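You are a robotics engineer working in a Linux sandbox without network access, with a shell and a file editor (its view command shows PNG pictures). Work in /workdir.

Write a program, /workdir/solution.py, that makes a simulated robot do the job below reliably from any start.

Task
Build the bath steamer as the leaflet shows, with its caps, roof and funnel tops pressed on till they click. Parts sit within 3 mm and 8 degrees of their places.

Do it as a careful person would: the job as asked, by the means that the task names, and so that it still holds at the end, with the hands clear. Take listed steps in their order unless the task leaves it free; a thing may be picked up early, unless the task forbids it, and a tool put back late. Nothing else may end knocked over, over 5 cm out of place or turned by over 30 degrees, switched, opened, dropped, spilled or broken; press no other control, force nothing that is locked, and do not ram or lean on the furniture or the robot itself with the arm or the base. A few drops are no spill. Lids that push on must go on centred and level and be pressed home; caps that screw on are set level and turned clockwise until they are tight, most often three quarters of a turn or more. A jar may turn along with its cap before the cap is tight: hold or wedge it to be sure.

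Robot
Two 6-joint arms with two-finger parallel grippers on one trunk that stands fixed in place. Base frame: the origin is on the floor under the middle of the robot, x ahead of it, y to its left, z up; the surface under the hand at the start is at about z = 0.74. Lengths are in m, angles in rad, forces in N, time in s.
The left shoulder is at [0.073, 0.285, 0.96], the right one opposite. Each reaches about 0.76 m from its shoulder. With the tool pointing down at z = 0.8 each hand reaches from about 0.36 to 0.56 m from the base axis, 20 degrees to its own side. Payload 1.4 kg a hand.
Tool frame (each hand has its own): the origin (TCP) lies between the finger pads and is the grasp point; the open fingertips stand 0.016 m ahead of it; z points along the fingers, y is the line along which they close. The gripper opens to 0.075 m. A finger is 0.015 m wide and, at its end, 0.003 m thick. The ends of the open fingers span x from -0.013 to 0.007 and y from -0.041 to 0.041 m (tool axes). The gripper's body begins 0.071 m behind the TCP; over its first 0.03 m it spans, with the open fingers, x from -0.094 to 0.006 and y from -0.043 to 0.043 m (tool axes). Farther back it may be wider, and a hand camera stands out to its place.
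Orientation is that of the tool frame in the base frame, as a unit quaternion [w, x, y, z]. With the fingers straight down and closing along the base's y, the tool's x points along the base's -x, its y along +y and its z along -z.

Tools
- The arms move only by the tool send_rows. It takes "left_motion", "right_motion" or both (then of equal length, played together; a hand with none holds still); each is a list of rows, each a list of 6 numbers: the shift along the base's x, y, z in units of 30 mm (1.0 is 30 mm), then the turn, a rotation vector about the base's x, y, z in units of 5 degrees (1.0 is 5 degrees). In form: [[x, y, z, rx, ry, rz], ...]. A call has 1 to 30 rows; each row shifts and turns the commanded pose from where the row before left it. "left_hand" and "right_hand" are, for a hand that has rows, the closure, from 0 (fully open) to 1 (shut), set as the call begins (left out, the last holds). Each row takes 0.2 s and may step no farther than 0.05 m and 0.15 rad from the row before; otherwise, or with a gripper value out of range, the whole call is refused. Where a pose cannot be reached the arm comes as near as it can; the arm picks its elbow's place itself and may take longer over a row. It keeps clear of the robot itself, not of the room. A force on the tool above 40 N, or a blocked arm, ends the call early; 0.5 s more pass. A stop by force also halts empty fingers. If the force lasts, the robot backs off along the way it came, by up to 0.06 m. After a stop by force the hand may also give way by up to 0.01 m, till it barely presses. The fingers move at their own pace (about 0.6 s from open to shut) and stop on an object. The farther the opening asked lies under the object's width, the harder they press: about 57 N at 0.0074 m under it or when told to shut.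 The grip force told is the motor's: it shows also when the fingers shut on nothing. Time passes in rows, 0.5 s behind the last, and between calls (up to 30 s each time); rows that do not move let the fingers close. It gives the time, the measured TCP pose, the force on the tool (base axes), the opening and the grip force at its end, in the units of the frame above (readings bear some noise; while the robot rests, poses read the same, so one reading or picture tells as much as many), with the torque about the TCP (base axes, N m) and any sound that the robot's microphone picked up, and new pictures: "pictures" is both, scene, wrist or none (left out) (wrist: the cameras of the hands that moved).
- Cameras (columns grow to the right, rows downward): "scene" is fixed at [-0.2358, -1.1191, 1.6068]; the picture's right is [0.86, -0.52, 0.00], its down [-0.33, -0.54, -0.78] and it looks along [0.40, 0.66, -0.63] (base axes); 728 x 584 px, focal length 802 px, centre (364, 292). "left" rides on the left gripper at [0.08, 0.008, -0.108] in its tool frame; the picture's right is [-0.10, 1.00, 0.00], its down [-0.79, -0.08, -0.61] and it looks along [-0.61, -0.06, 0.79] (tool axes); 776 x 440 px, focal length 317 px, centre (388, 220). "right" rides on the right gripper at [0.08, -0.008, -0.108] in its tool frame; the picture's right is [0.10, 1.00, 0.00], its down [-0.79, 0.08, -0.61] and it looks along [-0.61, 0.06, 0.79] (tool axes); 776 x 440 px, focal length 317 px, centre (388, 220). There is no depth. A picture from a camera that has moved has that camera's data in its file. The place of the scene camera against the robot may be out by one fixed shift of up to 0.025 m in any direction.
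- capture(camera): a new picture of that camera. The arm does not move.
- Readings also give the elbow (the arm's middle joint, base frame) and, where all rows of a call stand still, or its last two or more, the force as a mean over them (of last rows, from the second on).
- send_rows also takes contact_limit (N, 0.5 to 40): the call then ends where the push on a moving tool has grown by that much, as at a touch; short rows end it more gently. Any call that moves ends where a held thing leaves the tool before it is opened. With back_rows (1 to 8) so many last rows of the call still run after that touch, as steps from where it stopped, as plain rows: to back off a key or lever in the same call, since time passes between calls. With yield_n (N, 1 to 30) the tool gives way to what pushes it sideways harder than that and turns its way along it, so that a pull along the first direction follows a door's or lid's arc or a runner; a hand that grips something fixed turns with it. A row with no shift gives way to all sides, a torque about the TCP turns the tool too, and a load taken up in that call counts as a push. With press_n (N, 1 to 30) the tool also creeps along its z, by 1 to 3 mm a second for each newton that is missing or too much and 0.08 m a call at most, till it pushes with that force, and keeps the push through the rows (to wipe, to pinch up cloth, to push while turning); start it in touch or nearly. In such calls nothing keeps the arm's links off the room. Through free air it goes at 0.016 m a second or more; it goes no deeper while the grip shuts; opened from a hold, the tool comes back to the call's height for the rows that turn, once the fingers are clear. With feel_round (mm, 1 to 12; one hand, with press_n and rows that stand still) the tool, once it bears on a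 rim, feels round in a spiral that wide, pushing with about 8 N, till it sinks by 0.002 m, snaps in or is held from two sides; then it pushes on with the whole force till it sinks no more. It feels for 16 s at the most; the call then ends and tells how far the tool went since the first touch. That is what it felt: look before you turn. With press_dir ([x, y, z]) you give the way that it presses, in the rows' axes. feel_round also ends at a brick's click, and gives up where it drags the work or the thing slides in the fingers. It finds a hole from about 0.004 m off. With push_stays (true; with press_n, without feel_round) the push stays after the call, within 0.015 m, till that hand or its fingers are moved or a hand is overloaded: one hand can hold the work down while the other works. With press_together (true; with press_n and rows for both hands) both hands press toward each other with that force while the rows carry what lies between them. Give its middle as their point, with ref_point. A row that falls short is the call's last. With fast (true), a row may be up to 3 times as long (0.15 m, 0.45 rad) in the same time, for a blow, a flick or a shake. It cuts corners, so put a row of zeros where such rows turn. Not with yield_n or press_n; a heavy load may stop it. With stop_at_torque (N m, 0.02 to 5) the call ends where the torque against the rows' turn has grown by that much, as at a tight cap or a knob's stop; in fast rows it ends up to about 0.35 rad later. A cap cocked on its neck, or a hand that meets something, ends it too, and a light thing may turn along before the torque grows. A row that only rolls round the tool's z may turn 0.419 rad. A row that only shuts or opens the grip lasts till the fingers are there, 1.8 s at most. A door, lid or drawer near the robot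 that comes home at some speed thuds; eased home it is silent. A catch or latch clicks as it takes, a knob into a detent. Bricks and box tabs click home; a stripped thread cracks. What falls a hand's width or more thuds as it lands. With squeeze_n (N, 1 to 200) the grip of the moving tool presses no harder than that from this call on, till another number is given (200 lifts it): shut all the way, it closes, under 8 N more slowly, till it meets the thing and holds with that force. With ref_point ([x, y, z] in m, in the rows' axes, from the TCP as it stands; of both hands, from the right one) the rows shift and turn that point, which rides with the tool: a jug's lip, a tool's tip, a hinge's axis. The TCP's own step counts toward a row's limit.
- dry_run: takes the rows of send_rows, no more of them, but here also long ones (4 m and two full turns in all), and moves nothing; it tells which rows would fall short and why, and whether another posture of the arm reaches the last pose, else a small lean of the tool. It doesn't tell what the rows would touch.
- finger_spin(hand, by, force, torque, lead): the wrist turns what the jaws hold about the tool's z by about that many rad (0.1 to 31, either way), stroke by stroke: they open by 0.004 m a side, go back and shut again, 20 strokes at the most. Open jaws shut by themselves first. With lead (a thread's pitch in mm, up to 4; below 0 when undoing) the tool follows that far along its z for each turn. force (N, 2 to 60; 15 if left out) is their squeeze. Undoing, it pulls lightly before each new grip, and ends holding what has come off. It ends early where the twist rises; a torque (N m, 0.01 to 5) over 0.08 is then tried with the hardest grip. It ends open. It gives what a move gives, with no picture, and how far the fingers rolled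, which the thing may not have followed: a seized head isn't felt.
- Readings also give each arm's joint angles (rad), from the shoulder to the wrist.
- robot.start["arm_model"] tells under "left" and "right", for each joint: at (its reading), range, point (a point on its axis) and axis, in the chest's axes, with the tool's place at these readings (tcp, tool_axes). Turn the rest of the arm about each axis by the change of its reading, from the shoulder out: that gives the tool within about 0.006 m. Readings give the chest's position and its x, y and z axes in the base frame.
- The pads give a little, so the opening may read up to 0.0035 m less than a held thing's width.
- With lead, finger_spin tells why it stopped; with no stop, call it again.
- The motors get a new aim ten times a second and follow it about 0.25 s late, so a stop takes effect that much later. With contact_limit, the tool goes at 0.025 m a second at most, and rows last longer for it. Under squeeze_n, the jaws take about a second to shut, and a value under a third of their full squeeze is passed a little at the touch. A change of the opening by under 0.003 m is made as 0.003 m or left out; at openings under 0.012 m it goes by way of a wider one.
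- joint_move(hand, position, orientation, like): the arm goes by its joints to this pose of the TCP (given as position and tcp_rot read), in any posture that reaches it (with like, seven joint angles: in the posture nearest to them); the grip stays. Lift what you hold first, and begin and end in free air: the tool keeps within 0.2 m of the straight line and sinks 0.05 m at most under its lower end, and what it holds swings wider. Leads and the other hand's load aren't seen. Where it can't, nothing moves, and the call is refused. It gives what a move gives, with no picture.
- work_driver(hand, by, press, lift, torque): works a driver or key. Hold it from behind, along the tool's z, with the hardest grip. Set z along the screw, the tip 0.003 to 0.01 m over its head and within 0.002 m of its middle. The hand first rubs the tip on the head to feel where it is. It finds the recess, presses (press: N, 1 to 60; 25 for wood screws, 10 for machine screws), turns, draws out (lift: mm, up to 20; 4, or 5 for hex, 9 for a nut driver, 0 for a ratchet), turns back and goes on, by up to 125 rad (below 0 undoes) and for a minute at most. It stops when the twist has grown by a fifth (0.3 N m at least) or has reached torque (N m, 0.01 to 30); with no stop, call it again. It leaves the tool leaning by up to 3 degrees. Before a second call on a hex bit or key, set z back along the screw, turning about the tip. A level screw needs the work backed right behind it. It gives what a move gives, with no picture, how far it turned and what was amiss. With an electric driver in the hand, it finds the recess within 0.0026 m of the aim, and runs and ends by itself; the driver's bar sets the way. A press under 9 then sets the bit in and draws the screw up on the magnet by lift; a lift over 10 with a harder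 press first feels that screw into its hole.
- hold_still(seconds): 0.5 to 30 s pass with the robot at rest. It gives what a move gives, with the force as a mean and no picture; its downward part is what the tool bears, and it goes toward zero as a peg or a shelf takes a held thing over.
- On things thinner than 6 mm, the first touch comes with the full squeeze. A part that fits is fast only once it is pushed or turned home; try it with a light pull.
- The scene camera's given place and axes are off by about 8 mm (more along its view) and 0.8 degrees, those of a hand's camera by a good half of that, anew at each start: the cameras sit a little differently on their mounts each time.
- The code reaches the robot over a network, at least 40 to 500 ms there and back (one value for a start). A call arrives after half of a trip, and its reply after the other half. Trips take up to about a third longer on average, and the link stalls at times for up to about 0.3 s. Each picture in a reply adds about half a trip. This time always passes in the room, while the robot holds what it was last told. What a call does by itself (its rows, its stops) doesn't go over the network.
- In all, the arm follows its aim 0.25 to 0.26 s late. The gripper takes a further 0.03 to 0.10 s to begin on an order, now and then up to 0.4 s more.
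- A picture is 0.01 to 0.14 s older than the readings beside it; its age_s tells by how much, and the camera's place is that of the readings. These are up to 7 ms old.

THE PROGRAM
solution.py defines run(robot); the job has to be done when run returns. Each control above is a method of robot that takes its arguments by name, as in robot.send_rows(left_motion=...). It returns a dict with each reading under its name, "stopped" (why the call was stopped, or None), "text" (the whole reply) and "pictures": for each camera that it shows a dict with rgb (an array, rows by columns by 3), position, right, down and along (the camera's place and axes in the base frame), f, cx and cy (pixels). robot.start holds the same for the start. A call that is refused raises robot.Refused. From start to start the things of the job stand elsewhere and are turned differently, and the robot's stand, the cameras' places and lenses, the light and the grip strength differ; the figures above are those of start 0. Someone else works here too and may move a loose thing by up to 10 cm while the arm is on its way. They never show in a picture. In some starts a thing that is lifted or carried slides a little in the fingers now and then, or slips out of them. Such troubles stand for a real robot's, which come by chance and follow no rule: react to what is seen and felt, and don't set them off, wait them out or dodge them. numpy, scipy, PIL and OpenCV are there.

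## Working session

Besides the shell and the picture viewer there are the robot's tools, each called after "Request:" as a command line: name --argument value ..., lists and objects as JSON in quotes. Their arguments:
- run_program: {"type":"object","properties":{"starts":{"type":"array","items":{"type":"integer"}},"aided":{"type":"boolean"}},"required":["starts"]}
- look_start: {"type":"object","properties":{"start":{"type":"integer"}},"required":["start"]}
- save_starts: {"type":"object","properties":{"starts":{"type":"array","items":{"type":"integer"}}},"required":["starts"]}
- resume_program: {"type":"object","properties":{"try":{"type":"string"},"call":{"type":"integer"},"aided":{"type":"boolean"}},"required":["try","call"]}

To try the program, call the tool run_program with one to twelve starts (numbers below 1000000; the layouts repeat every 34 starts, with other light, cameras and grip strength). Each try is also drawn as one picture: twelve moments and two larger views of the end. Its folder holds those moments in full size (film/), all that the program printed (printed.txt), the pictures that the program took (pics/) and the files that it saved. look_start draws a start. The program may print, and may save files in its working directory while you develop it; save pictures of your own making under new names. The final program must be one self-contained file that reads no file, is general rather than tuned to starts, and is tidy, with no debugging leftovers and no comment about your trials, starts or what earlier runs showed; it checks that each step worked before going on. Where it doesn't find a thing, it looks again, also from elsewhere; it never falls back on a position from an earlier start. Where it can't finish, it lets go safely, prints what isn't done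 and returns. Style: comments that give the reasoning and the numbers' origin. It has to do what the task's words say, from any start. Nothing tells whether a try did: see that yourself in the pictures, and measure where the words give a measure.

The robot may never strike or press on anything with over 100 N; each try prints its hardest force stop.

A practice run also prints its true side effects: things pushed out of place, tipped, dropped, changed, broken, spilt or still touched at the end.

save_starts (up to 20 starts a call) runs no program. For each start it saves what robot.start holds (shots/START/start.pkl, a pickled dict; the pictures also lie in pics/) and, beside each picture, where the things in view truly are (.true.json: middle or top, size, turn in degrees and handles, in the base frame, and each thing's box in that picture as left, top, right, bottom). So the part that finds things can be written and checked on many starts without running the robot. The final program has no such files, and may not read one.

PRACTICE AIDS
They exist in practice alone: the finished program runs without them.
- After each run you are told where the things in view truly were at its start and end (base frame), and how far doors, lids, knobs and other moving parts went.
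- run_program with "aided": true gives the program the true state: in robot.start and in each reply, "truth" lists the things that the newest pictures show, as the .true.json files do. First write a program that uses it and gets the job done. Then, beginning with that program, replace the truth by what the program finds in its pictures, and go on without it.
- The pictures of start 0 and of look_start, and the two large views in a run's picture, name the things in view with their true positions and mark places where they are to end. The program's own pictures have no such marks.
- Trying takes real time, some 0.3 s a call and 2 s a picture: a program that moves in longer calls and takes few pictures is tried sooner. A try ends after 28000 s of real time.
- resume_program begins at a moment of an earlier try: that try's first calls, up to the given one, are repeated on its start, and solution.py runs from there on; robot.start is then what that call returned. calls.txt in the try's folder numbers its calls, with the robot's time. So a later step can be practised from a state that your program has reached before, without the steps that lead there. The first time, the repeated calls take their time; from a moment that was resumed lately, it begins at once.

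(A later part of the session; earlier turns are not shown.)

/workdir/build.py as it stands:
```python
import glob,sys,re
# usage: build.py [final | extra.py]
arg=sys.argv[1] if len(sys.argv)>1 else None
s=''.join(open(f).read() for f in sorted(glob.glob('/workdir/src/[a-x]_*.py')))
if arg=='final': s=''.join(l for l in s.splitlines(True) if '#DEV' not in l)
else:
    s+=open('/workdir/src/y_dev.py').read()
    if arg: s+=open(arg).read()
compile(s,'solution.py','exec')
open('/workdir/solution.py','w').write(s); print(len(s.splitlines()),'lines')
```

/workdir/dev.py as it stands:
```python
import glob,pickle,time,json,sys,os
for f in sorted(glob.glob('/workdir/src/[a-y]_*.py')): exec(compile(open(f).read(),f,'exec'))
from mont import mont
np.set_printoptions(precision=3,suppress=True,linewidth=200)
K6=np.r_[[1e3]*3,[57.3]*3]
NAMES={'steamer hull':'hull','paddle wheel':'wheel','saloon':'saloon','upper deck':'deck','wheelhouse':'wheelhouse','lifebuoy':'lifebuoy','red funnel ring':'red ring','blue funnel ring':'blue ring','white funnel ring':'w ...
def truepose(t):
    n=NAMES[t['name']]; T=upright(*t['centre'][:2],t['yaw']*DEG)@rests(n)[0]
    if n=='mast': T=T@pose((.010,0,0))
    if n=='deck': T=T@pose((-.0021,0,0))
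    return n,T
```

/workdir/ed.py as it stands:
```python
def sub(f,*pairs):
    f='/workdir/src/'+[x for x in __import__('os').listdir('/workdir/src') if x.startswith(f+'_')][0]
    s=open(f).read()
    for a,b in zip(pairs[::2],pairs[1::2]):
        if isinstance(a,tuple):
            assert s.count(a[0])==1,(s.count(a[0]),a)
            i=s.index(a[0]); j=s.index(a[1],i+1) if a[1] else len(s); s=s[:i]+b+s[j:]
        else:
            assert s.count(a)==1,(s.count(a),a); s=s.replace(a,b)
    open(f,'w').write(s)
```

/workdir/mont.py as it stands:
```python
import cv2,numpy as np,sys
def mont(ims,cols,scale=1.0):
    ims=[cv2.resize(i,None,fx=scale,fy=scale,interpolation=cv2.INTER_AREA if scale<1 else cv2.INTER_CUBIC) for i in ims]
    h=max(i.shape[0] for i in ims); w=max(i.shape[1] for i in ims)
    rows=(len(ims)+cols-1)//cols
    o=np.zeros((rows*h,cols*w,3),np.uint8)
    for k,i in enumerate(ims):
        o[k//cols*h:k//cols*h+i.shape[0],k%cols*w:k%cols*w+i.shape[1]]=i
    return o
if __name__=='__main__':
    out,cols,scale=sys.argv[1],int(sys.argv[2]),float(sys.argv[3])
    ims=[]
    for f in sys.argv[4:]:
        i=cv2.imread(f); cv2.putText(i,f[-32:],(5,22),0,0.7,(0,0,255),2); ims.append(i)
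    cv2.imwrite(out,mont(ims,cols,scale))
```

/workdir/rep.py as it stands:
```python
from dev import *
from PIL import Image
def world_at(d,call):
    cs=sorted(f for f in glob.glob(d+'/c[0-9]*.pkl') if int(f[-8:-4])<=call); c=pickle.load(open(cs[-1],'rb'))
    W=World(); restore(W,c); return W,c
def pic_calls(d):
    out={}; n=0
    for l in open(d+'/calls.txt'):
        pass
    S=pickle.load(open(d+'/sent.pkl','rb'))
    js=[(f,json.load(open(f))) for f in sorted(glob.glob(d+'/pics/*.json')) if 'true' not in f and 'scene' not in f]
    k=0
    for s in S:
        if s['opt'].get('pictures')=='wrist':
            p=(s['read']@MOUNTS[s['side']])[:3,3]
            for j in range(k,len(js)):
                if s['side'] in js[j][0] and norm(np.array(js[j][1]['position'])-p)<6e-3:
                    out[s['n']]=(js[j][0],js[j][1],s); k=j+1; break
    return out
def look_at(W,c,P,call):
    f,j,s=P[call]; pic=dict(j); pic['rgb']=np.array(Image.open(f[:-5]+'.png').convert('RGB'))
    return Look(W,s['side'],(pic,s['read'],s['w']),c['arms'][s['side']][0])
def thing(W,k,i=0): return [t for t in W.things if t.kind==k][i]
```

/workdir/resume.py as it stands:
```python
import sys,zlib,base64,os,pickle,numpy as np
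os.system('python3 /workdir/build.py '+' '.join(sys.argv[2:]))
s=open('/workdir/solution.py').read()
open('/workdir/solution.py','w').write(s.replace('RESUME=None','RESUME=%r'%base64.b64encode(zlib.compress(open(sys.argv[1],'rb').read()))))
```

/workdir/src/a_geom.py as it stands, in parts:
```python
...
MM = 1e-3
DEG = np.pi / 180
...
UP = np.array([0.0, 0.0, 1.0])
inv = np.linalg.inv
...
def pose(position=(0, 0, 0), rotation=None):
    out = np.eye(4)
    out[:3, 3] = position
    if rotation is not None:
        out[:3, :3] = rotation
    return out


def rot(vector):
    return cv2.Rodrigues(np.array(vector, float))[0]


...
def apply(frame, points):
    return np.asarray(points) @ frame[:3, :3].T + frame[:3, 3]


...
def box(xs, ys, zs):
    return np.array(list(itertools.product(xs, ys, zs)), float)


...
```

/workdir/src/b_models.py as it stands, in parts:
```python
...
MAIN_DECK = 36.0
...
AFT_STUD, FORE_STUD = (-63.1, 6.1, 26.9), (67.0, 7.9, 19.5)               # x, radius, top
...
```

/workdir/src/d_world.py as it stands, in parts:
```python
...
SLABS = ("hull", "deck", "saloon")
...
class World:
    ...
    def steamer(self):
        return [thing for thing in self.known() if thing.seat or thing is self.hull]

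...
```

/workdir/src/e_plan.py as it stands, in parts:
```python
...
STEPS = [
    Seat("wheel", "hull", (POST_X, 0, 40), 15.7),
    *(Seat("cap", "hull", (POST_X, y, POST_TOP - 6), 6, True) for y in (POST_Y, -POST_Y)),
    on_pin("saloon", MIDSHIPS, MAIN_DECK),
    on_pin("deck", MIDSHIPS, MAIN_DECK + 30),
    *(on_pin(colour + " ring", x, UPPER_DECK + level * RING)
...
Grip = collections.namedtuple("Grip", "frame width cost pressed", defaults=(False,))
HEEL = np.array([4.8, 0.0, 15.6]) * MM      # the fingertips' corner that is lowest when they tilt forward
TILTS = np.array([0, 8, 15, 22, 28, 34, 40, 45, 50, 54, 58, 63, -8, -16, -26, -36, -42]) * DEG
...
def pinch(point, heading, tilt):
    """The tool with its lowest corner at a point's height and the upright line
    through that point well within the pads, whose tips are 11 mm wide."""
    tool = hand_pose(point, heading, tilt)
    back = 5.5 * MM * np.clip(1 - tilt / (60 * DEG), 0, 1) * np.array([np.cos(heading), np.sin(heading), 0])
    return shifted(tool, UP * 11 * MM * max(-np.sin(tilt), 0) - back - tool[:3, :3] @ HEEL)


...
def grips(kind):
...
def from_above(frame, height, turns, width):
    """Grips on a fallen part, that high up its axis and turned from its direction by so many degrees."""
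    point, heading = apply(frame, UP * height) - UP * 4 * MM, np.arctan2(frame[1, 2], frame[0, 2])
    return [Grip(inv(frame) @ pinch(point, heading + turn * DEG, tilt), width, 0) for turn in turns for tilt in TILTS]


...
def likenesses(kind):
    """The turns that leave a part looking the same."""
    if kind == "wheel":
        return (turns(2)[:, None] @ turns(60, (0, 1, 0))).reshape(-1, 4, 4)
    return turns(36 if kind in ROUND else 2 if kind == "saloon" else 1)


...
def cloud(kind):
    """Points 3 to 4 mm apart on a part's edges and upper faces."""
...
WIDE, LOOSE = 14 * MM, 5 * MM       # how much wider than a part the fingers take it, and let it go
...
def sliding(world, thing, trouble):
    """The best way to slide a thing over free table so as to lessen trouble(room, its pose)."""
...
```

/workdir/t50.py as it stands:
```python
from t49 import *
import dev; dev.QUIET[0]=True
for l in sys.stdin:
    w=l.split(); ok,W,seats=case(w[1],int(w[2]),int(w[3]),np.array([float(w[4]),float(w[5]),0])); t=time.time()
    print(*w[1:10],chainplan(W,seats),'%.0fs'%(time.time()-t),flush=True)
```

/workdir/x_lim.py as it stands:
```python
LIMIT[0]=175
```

```bash
cd /workdir && ls runs/035_start203/l*.jpg | sed -n 19,26p; python3 mont.py /tmp/m.jpg 2 0.5 runs/035_start203/l0166.jpg runs/035_start203/l0167.jpg runs/035_start203/l0183.jpg runs/035_start203/l0185.jpg; cat sn.py; python3 sn.py runs/035_start203 168-183 | cut -c1-170
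```

```text
runs/035_start203/l0167.jpg
runs/035_start203/l0183.jpg
runs/035_start203/l0184.jpg
runs/035_start203/l0185.jpg
runs/035_start203/l0205.jpg
runs/035_start203/l0206.jpg
runs/035_start203/l0207.jpg
runs/035_start203/l0227.jpg
from dev import *
np.set_printoptions(precision=1)
S=pickle.load(open(sys.argv[1]+'/sent.pkl','rb'))
for a in sys.argv[2:]:
  a,b=map(int,a.split('-'))
  for s in S:
    if a<=s['n']<=b:
        print(s['n'],s['side'][0],'at',s['read'][:3,3]*1e3,'off',gap(s['read'],s['cmd'])*K6,'F',s['F'],'w%.1f'%(s['w']*1e3),' '.join(l[:130] for l in s['text'].split('\n') if not l.startswith(('left_','left j','right_','right j','chest','stops so','pict','clock')))[:150])
168 r at [721.3 -23.8 796.9] off [ 0.1  0.2  1.7 -0.2  0.3  0.1] F [2.  0.7 1.1] w0.0 
169 r at [720.8 -24.5 791.6] off [-0.4 -0.4  0.4 -0.3  0.5  0. ] F [-1.3  0.1  0.6] w0.0 
170 r at [721.6 -23.6 789.8] off [ 0.1  0.1  1.4 -0.1  0.3  0.1] F [-3.7 -2.3  1.8] w0.0 
171 r at [720.5 -23.8 785.2] off [-0.8  0.1  0.1 -0.3  0.5  0. ] F [ 2.5  1.3 -0.1] w0.0 
172 r at [721.7 -24.1 784.1] off [ 0.5 -0.3  2.5  0.2 -0.2  0. ] F [-4.  -1.9  1. ] w0.0 
173 r at [723.2 -22.6 783.5] off [ 2.7  1.   4.9  0.3 -0.5  0.1] F [-5.6 -2.   1.8] w0.0 
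174 r at [723.1 -22.3 783.3] off [ 4.   1.9  7.7  0.8 -1.1 -0.1] F [-5.1 -2.7  2.2] w0.0 
175 r at [724.1 -22.9 782.8] off [ 6.5  2.1 10.2  1.3 -2.  -0.3] F [-1.4 -0.9  1.9] w0.0 
176 r at [723.4 -21.4 782.7] off [ 7.9  4.1 13.1  1.8 -2.6 -0.5] F [2.4 1.3 2.1] w0.0 
177 r at [723.6 -22.7 782.6] off [ 9.8  4.  16.   2.2 -3.2 -0.6] F [4.3 2.2 3.2] w0.0 
178 r at [722.7 -22.5 781.6] off [10.7  4.8 18.   2.3 -3.4 -0.8] F [1.1 0.8 4.6] w0.0 
179 r at [722.4 -22.4 781.1] off [11.6  5.6 20.5  2.4 -3.5 -0.8] F [-1.9 -0.2  4.5] w0.0 
180 r at [724.  -23.1 780.7] off [14.3  5.6 23.1  2.9 -4.3 -0.8] F [-3.4 -1.5  4.7] w0.0 
181 r at [713.8 -18.  781.8] off [16.4  4.2 24.1  2.6 -5.  -0.9] F [4.4 2.1 4. ] w0.0 
182 r at [699.1 -14.7 771.9] off [12.   0.6 14.2  1.6 -3.1 -0.8] F [7.  1.9 0.4] w0.0 
183 r at [699.6 -11.  814.6] off [-0.3 -0.9 -2.6 -0.4  0.5 -0.1] F [ 4.1  1.5 -1.9] w0.0 
```

View /tmp/m.jpg

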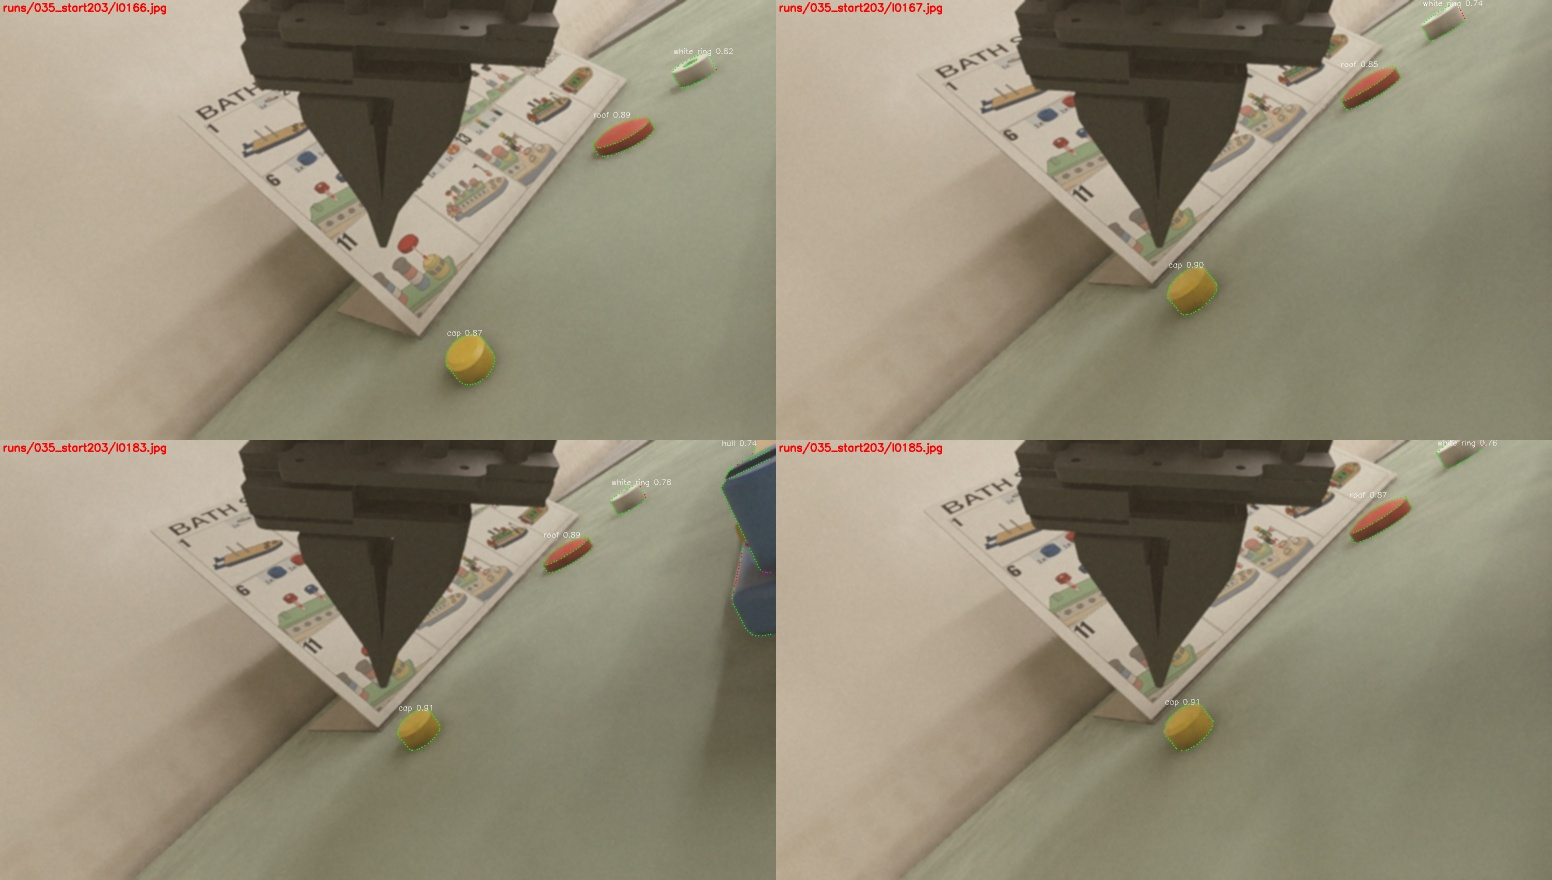

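```bash
cd /workdir && cat > /tmp/e3.py <<'E'
from ed import sub
sub('e', ('''def handles(world, thing):''','''def sliding(world'''),'''def rakes(thing, tilts, headings):
    """Ways to draw a small part along with the fingers laid over its far rim or, as they slip there, at worst on
    its top. Tilted by 54 degrees and more they reach 4 cm farther, but must be rolled to keep the camera up."""
    points, holds = apply(thing.frame, cloud(thing.kind)), []
    top = np.r_[points[:, :2].mean(0), points[:, 2].max() + 4 * MM]
    leans = [(tilt, 0) for tilt in tilts] + list(box((54, 60, 66), (35, -35, 55, -55)) * DEG)
    for heading, (tilt, roll) in itertools.product(headings, leans):
        ahead, rolled = rot(UP * heading)[:, 0], pose(HEEL, rot(UP * roll)) @ pose(-HEEL)
        holds += [Grip(inv(thing.frame) @ pinch(top + ahead * beyond, heading, tilt) @ rolled,
                       12 * MM * (roll == 0) - WIDE, cost + abs(roll), True)
                  for beyond, cost in ((((points - top) @ ahead).max() + 5 * MM, 0), (0, 12))]
    return holds


def handles(world, thing):
    """Holds for sliding a thing over the table. The steamer is gripped by an empty socket or by its wheel and
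    the deck by a stud. Otherwise the fingertips just press on a slab, best with their corners in its two holes."""
    tilts, headings = TILTS[:11], np.arange(0, 360, 15) * DEG
    if thing is world.hull:
        taken = [other.seat.at[:2] for other in world.steamer() if other.seat]
        holds = [Grip(pinch(np.array([*socket, MAIN_DECK + 2]) * MM, heading, tilt), 27.4 * MM, 1)
                 for socket in SOCKETS if socket not in taken for heading in headings for tilt in tilts]
        if STEPS[0].at[:2] in taken:
            wheel = grips("wheel")[0]
            holds += [wheel._replace(frame=pose(np.array(STEPS[0].at) * MM) @ turn @ wheel.frame)
                      for turn in likenesses("wheel")]
        return holds
    if thing.kind == "mast" and thing.frame[2, 2] < 0.9:       # even aslant, as the closing pads turn its pole
        return from_above(thing.frame, 45 * MM, (0, 25, -25, 45, -45, 180, 155, -155, 135, -135), 11 * MM)
    if thing.kind not in SLABS:
        return rakes(thing, tilts, headings)
    top, along = {"saloon": (29.4, 50), "deck": (8.6, 25)}[thing.kind]
    places = [(x, 47 * MM - WIDE, True) for x in (0, -along, along)]
    places += [(x, 2 * radius * MM, False) for x, radius, _ in (AFT_STUD, FORE_STUD) if thing.kind == "deck"]
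    return [Grip(pinch(np.array([x, 0, top + 3]) * MM, heading, tilt), width,
                 6 * pressed * (x != 0 or abs(np.cos(heading)) > 0.1), pressed)
            for x, width, pressed in places for heading in headings for tilt in tilts]


''')
E
PYTHONPATH=/workdir python3 /tmp/e3.py && python3 build.py && (grep -h FAIL mc1.txt mc2.txt | grep -v captain; echo X 034_start203 146 0 0 0) | timeout 550 python3 t50.py; cat t49.py
```

```text
2194 lines
# Monte Carlo: part or hull moved; is there a way on?
from rep import *
def chainplan(W,seats,verbose=False):
    seat=seats[0]; acts=[]
    for k in range(8):
        p=towing(W,seats)
        if p.cost<np.inf: acts.append('tow'); W.put(W.hull,p.place@inv(p.grip.frame)); continue
        parts=[t for t in W.known() if t.kind==seat.kind and not t.seat and t is W.want]
        p,dr,th=min(((*carrying(W,t,seat),t) for t in parts),key=lambda o:o[0].cost)
        if p.cost<np.inf:
            acts.append(('direct' if dr else 'relay')+'%.0f'%p.cost)
            if dr: return True,acts
            th.frame=p.place@inv(p.grip.frame); continue
        o,p=clearing(W,th,seat)
        if o: acts.append('clear'); o.frame=p.place@inv(p.grip.frame); continue
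        p=fetching(W,th)
        if p.cost<np.inf: acts.append('fetch%.0f'%p.grip.cost); th.frame=p.place@inv(p.grip.frame); continue
        p=freeing(W,th)
        if p.cost==np.inf: return False,acts
        acts.append('free'); W.put(W.hull,p.place@inv(p.grip.frame))
    return False,acts
def case(a,n,who,d):
    W,c=world_at('runs/'+a,n); W.failed=[]
    seats=[s for s in STEPS if not any(t.seat is s for t in W.things)]
    W.want=[t for t in W.known() if t.kind==seats[0].kind and not t.seat][0]
    th=W.hull if who else W.want
    grp=W.steamer() if who else [th]
    ok=Room(W,grp).spare(th.kind,shifted(th.frame,d))>=.012 and min(norm((th.frame[:3,3]+d-shoulder(s))[:2]) for s in SIDES)<.73
    W.put(th,shifted(th.frame,d))
    return ok,W,seats
if __name__=='__main__':
    import dev; dev.QUIET[0]=True
    rng=np.random.default_rng(int(sys.argv[1])); t0=time.time()
    cs=[f for f in glob.glob('runs/03[234]_*/c[0-9]*.pkl') if '203' not in f]
    while time.time()-t0<float(sys.argv[2]):
        f=rng.choice(cs); a,n=f.split('/')[1],int(f[-8:-4]); r,an=rng.uniform(.05,.1),rng.uniform(0,7); d=np.round([r*np.cos(an),r*np.sin(an),0],3); who=int(rng.random()<.15)
        try: ok,W,seats=case(a,n,who,d)
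        except (IndexError,TypeError): continue
        if not ok or len(W.known())<20: continue
        t1=time.time(); at=W.want.frame[:2,3].copy(); res,acts=chainplan(W,seats)
        print('OK  ' if res else 'FAIL',a,n,who,d[0],d[1],seats[0].kind.replace(' ','_'),'%.3f %.3f r%.3f'%(*at,min(norm(at-shoulder(s)[:2]) for s in SIDES)),','.join(acts),'%.0fs'%(time.time()-t1),flush=True)Traceback (most recent call last):
  File "/workdir/t50.py", line 5, in <module>
    print(*w[1:10],chainplan(W,seats),'%.0fs'%(time.time()-t),flush=True)
                   ~~~~~~~~~^^^^^^^^^
  File "/workdir/t49.py", line 16, in chainplan
    p=fetching(W,th)
  File "/workdir/src/e_plan.py", line 444, in fetching
    return sliding(world, thing, lambda room, frame: Stances(room, thing.kind, frame, holds).least.min())
  File "/workdir/src/e_plan.py", line 408, in sliding
    room, holds, start = Room(world, group), handles(world, thing), thing.frame
                                             ~~~~~~~^^^^^^^^^^^^^^
  File "/workdir/src/e_plan.py", line 396, in handles
    return rakes(thing, tilts, headings)
  File "/workdir/src/e_plan.py", line 371, in rakes
    leans = [(tilt, 0) for tilt in tilts] + list(box((54, 60, 66), (35, -35, 55, -55)) * DEG)
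                                                 ~~~^^^^^^^^^^^^^^^^^^^^^^^^^^^^^^^^^^
TypeError: box() missing 1 required positional argument: 'zs'
```

```bash
cd /workdir && cat > /tmp/e4.py <<'E'
from ed import sub
sub('e', '''    leans = [(tilt, 0) for tilt in tilts] + list(box((54, 60, 66), (35, -35, 55, -55)) * DEG)
''','''    leans = [(tilt, 0) for tilt in tilts]
    leans += [(tilt * DEG, roll * DEG) for tilt in (54, 60, 65) for roll in (35, -35, 55, -55)]
''')
E
PYTHONPATH=/workdir python3 /tmp/e4.py && python3 build.py && (grep -h FAIL mc1.txt mc2.txt | grep -v captain; echo X 034_start203 146 0 0 0) | timeout 550 python3 t50.py
```

```text
2195 lines
033_start91 75 0 0.06 0.039 cap 0.774 0.371 r0.718 (True, ['fetch1', 'direct1']) 6s
033_start87 307 0 0.088 0.042 red_ring 0.712 -0.052 r0.697 (True, ['fetch1', 'direct6']) 23s
032_start57 70 0 0.057 0.015 cap 0.773 0.345 r0.714 (True, ['fetch1', 'direct1']) 4s
033_start93 264 0 0.086 0.041 white_ring 0.776 -0.356 r0.718 (True, ['fetch1', 'direct3']) 9s
034_start98 187 0 -0.095 -0.02 white_ring 0.134 -0.469 r0.184 (True, ['fetch0', 'direct2']) 5s
034_start203 146 0 0 0 (True, ['fetch1', 'relay6', 'direct2']) 13s
```

```bash
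cd /workdir && echo "LIMIT[0]=260" > x_lim.py && python3 resume.py runs/034_start203/c0146.pkl x_lim.py
```

```text
2196 lines
```

Request:
resume_program --try "034_start203" --call 146

```text
start 203: the program ran to its end; ended at 940 s after 127 calls; force stops 0; side effects: ut boat bearing1 on the floor; picture: runs/036_start203/film.png
truly, at the start (base frame, m): steamer hull middle [0.553, -0.208, 0.806], turned -90.0 degrees; paddle wheel middle [0.504, 0.05, 0.766], turned 172.0 degrees; saloon middle [0.623, 0.293, 0.755], turned -132.0 degrees; upper deck middle [0.397, 0.001, 0.753], turned 77.0 degrees; wheelhouse middle [0.375, -0.428, 0.757], turned -15.0 degrees; lifebuoy middle [0.5, -0.429, 0.745], turned 2.0 degrees; red funnel ring middle [0.415, -0.153, 0.748], turned -38.0 degrees; blue funnel ring middle [0.463, -0.575, 0.748], turned -22.0 degrees; white funnel ring middle [0.705, -0.353, 0.748], turned -107.0 degrees; white funnel ring middle [0.377, -0.306, 0.748], turned -110.0 degrees; blue funnel ring middle [0.452, -0.355, 0.748], turned -6.0 degrees; red funnel ring middle [0.56, -0.428, 0.748], turned 23.0 degrees; toy captain middle [0.44, -0.228, 0.763], turned -153.0 degrees; toy sailor middle [0.473, -0.18, 0.763], turned -13.0 degrees; mast middle [0.585, -0.497, 0.788], turned -20.0 degrees; bearing cap middle [0.666, -0.058, 0.746], turned 51.0 degrees
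truly, at the end (base frame, m): steamer hull middle [0.549, -0.203, 0.806], turned -94.0 degrees; paddle wheel middle [0.559, -0.053, 0.78], turned 86.0 degrees; saloon middle [0.623, 0.293, 0.755], turned -132.0 degrees; upper deck middle [0.397, 0.001, 0.753], turned 77.0 degrees; wheelhouse middle [0.375, -0.428, 0.757], turned -15.0 degrees; lifebuoy middle [0.5, -0.429, 0.745], turned 2.0 degrees; red funnel ring middle [0.415, -0.153, 0.748], turned -38.0 degrees; blue funnel ring middle [0.463, -0.575, 0.748], turned -22.0 degrees; white funnel ring middle [0.705, -0.353, 0.748], turned -107.0 degrees; white funnel ring middle [0.377, -0.306, 0.748], turned -110.0 degrees; blue funnel ring middle [0.452, -0.355, 0.748], turned -6.0 degrees; red funnel ring middle [0.56, -0.428, 0.748], turned 23.0 degrees; toy captain middle [0.44, -0.228, 0.763], turned -153.0 degrees; toy sailor middle [0.473, -0.18, 0.763], turned -13.0 degrees; mast middle [0.585, -0.497, 0.788], turned -20.0 degrees; bearing cap middle [0.598, -0.055, 0.792], turned 17.0 degrees
Setback: the cap can't be found.
Setback: the cap can't be found.
limit
```

```bash
cd /workdir && grep -v "deck votes" runs/036_start203/log.txt | head -48 | cut -c1-120; python3 build.py
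```

```text
cap None inf False call 165 
CLEAR None inf
FETCH cap 4.27
  at [-0.7  0.8 -0.2 -0.   0.4  0. ] [-5.4 -2.3  2.1]
  press [ 0.7 -0.1 -2.8  0.  -0.1 -0. ] [-4.3 -1.8  2. ]
  press [-0.1 -0.5 -6.5 -0.   0.1 -0. ] [-3.9 -2.2  0.3]
  press [ 1.6  0.8 -6.9  0.2 -0.5 -0. ] [-5.7 -2.7  1.1]
  press [ 1.9  0.8 -7.5  0.3 -0.7 -0.1] [-2.8 -1.3  1.6]
  press [ 3.1  1.4 -7.3  0.6 -1.3 -0.2] [3.5 2.1 0.7]
  press [ 2.5  0.6 -8.2  0.3 -0.5 -0.2] [-1.9 -1.1  2.5]
  press [ 2.8  1.1 -8.5  0.6 -1.2 -0.4] [ 1.  -0.7  2.9]
  press [ 1.5  0.8 -8.6  0.3 -0.4 -0.1] [-3.3 -2.4  4.6]
  press [ 3.2  0.3 -9.9  0.5 -0.7 -0.2] [-3.5 -2.1  5.4]
  slid [ 3.7 -1.4 -8.7  0.4 -1.2 -0.1] [4.7 1.7 2.7]
  slid [ 3.8 -2.2 -8.4  0.5 -1.4 -0.5] [4.4 0.7 3. ]
  slid [ 4.9 -2.3 -8.6  0.3 -1.3 -0.6] [2.4 0.7 3.2]
  slid [ 4.  -0.9 -8.4  0.5 -1.4 -0.7] [4.4 1.2 1.9]
  slid [ 4.5 -1.9 -9.   0.9 -1.2 -0.7] [ 0.1 -1.5  3.4]
  slid [ 5.3 -1.9 -8.9  0.8 -1.3 -0.8] [ 1.5 -1.4  4.1]
  slid [ 4.7 -1.9 -8.6  0.6 -0.9 -0.8] [ 2.4 -0.1  3.5]
  slid [ 5.1 -0.5 -8.6  0.7 -1.3 -0.9] [ 4.2 -0.6  4.2]
  slid [ 5.5 -0.8 -8.7  0.6 -1.1 -1. ] [2.9 2.4 2. ]
  slid [ 4.7 -1.  -9.3  0.7 -1.4 -1.1] [ 0.4 -2.3  5.6]
  slid [ 5.2 -0.5 -9.1  0.8 -1.5 -1.3] [ 0.9 -1.1  5.2]
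  slid [ 5.4 -0.6 -8.9  0.7 -1.5 -1.4] [1.9 0.  2.9]
  look 193 hull:0.42 wheel:0.46
cap right 5.63 True call 193 [40, 40]
shifted saloon [ 5.4  2.8  0.7  0.  -0.  -0.2]
  resettle [-1.4 -1.1 -3. ] [-0.3 -0.6 -0.4]
  at [-0.1 -0.   0.3 -0.2  0.1 -0.5] [ 3.7  3.  -1.2]
  width 21.50 22.60 [3.3 3.3 1.5]
  hold 0.77 [ 1.9 -0.1  0.3 -0.   0.1  0. ]
shifted hull [-5.7 -0.2 -0.4 -0.4 -0.2 -0.8]
  hold 0.86 [-0.1  0.   0.1  0.   0.1 -0. ]
  resettle [0.1 1.1 0.9] [-0.2 -0.9  1.1]
  h 7.00 [ 0.2 -0.3  0.5] [0.5 0.9 0.7]
  h 4.50 [-0.7 -0.3  0.9] [ 0.2 -0.7  0.9]
  h 2.00 [-0.1 -0.1  1.8] [-2.3 -1.4  1.5]
  h 0.00 [-0.1 -0.3  0.5] [-1.5 -1.3  1. ]
  p -2.00 [ 1.2 -0.2  2. ] [-1.2 -1.3  4. ] [-0.1 -0.3 -0. ]
  p -4.00 [ 1.7 -0.2  3.7] [-3.6 -2.2  3.8] [-0.1 -0.4 -0. ]
  p -6.00 [2.7 0.4 5.5] [-0.9 -0.4  5.3] [-0.  -0.7  0. ]
  p -8.00 [3.7 0.6 6.9] [-3.6 -1.7  5.1] [ 0.1 -0.7 -0.1]
  p -10.00 [4.8 1.6 8.9] [-3.2 -2.1  5.3] [ 0.4 -1.3 -0.1]
  p -12.00 [ 4.7  1.5 11. ] [0.9 0.3 7.2] [ 0.6 -1.3 -0.3]
  p -14.00 [ 3.9  1.9 12.6] [-2.6 -2.5  5.8] [ 0.4 -1.1 -0.2]
  p -16.00 [ 3.9  1.7 14.7] [ 0.2 -1.4  5.8] [ 0.4 -0.8 -0.1]
  p -18.00 [ 3.8  1.9 15.8] [1.4 0.9 7.8] [ 0.5 -0.8 -0.2]
2195 lines
```

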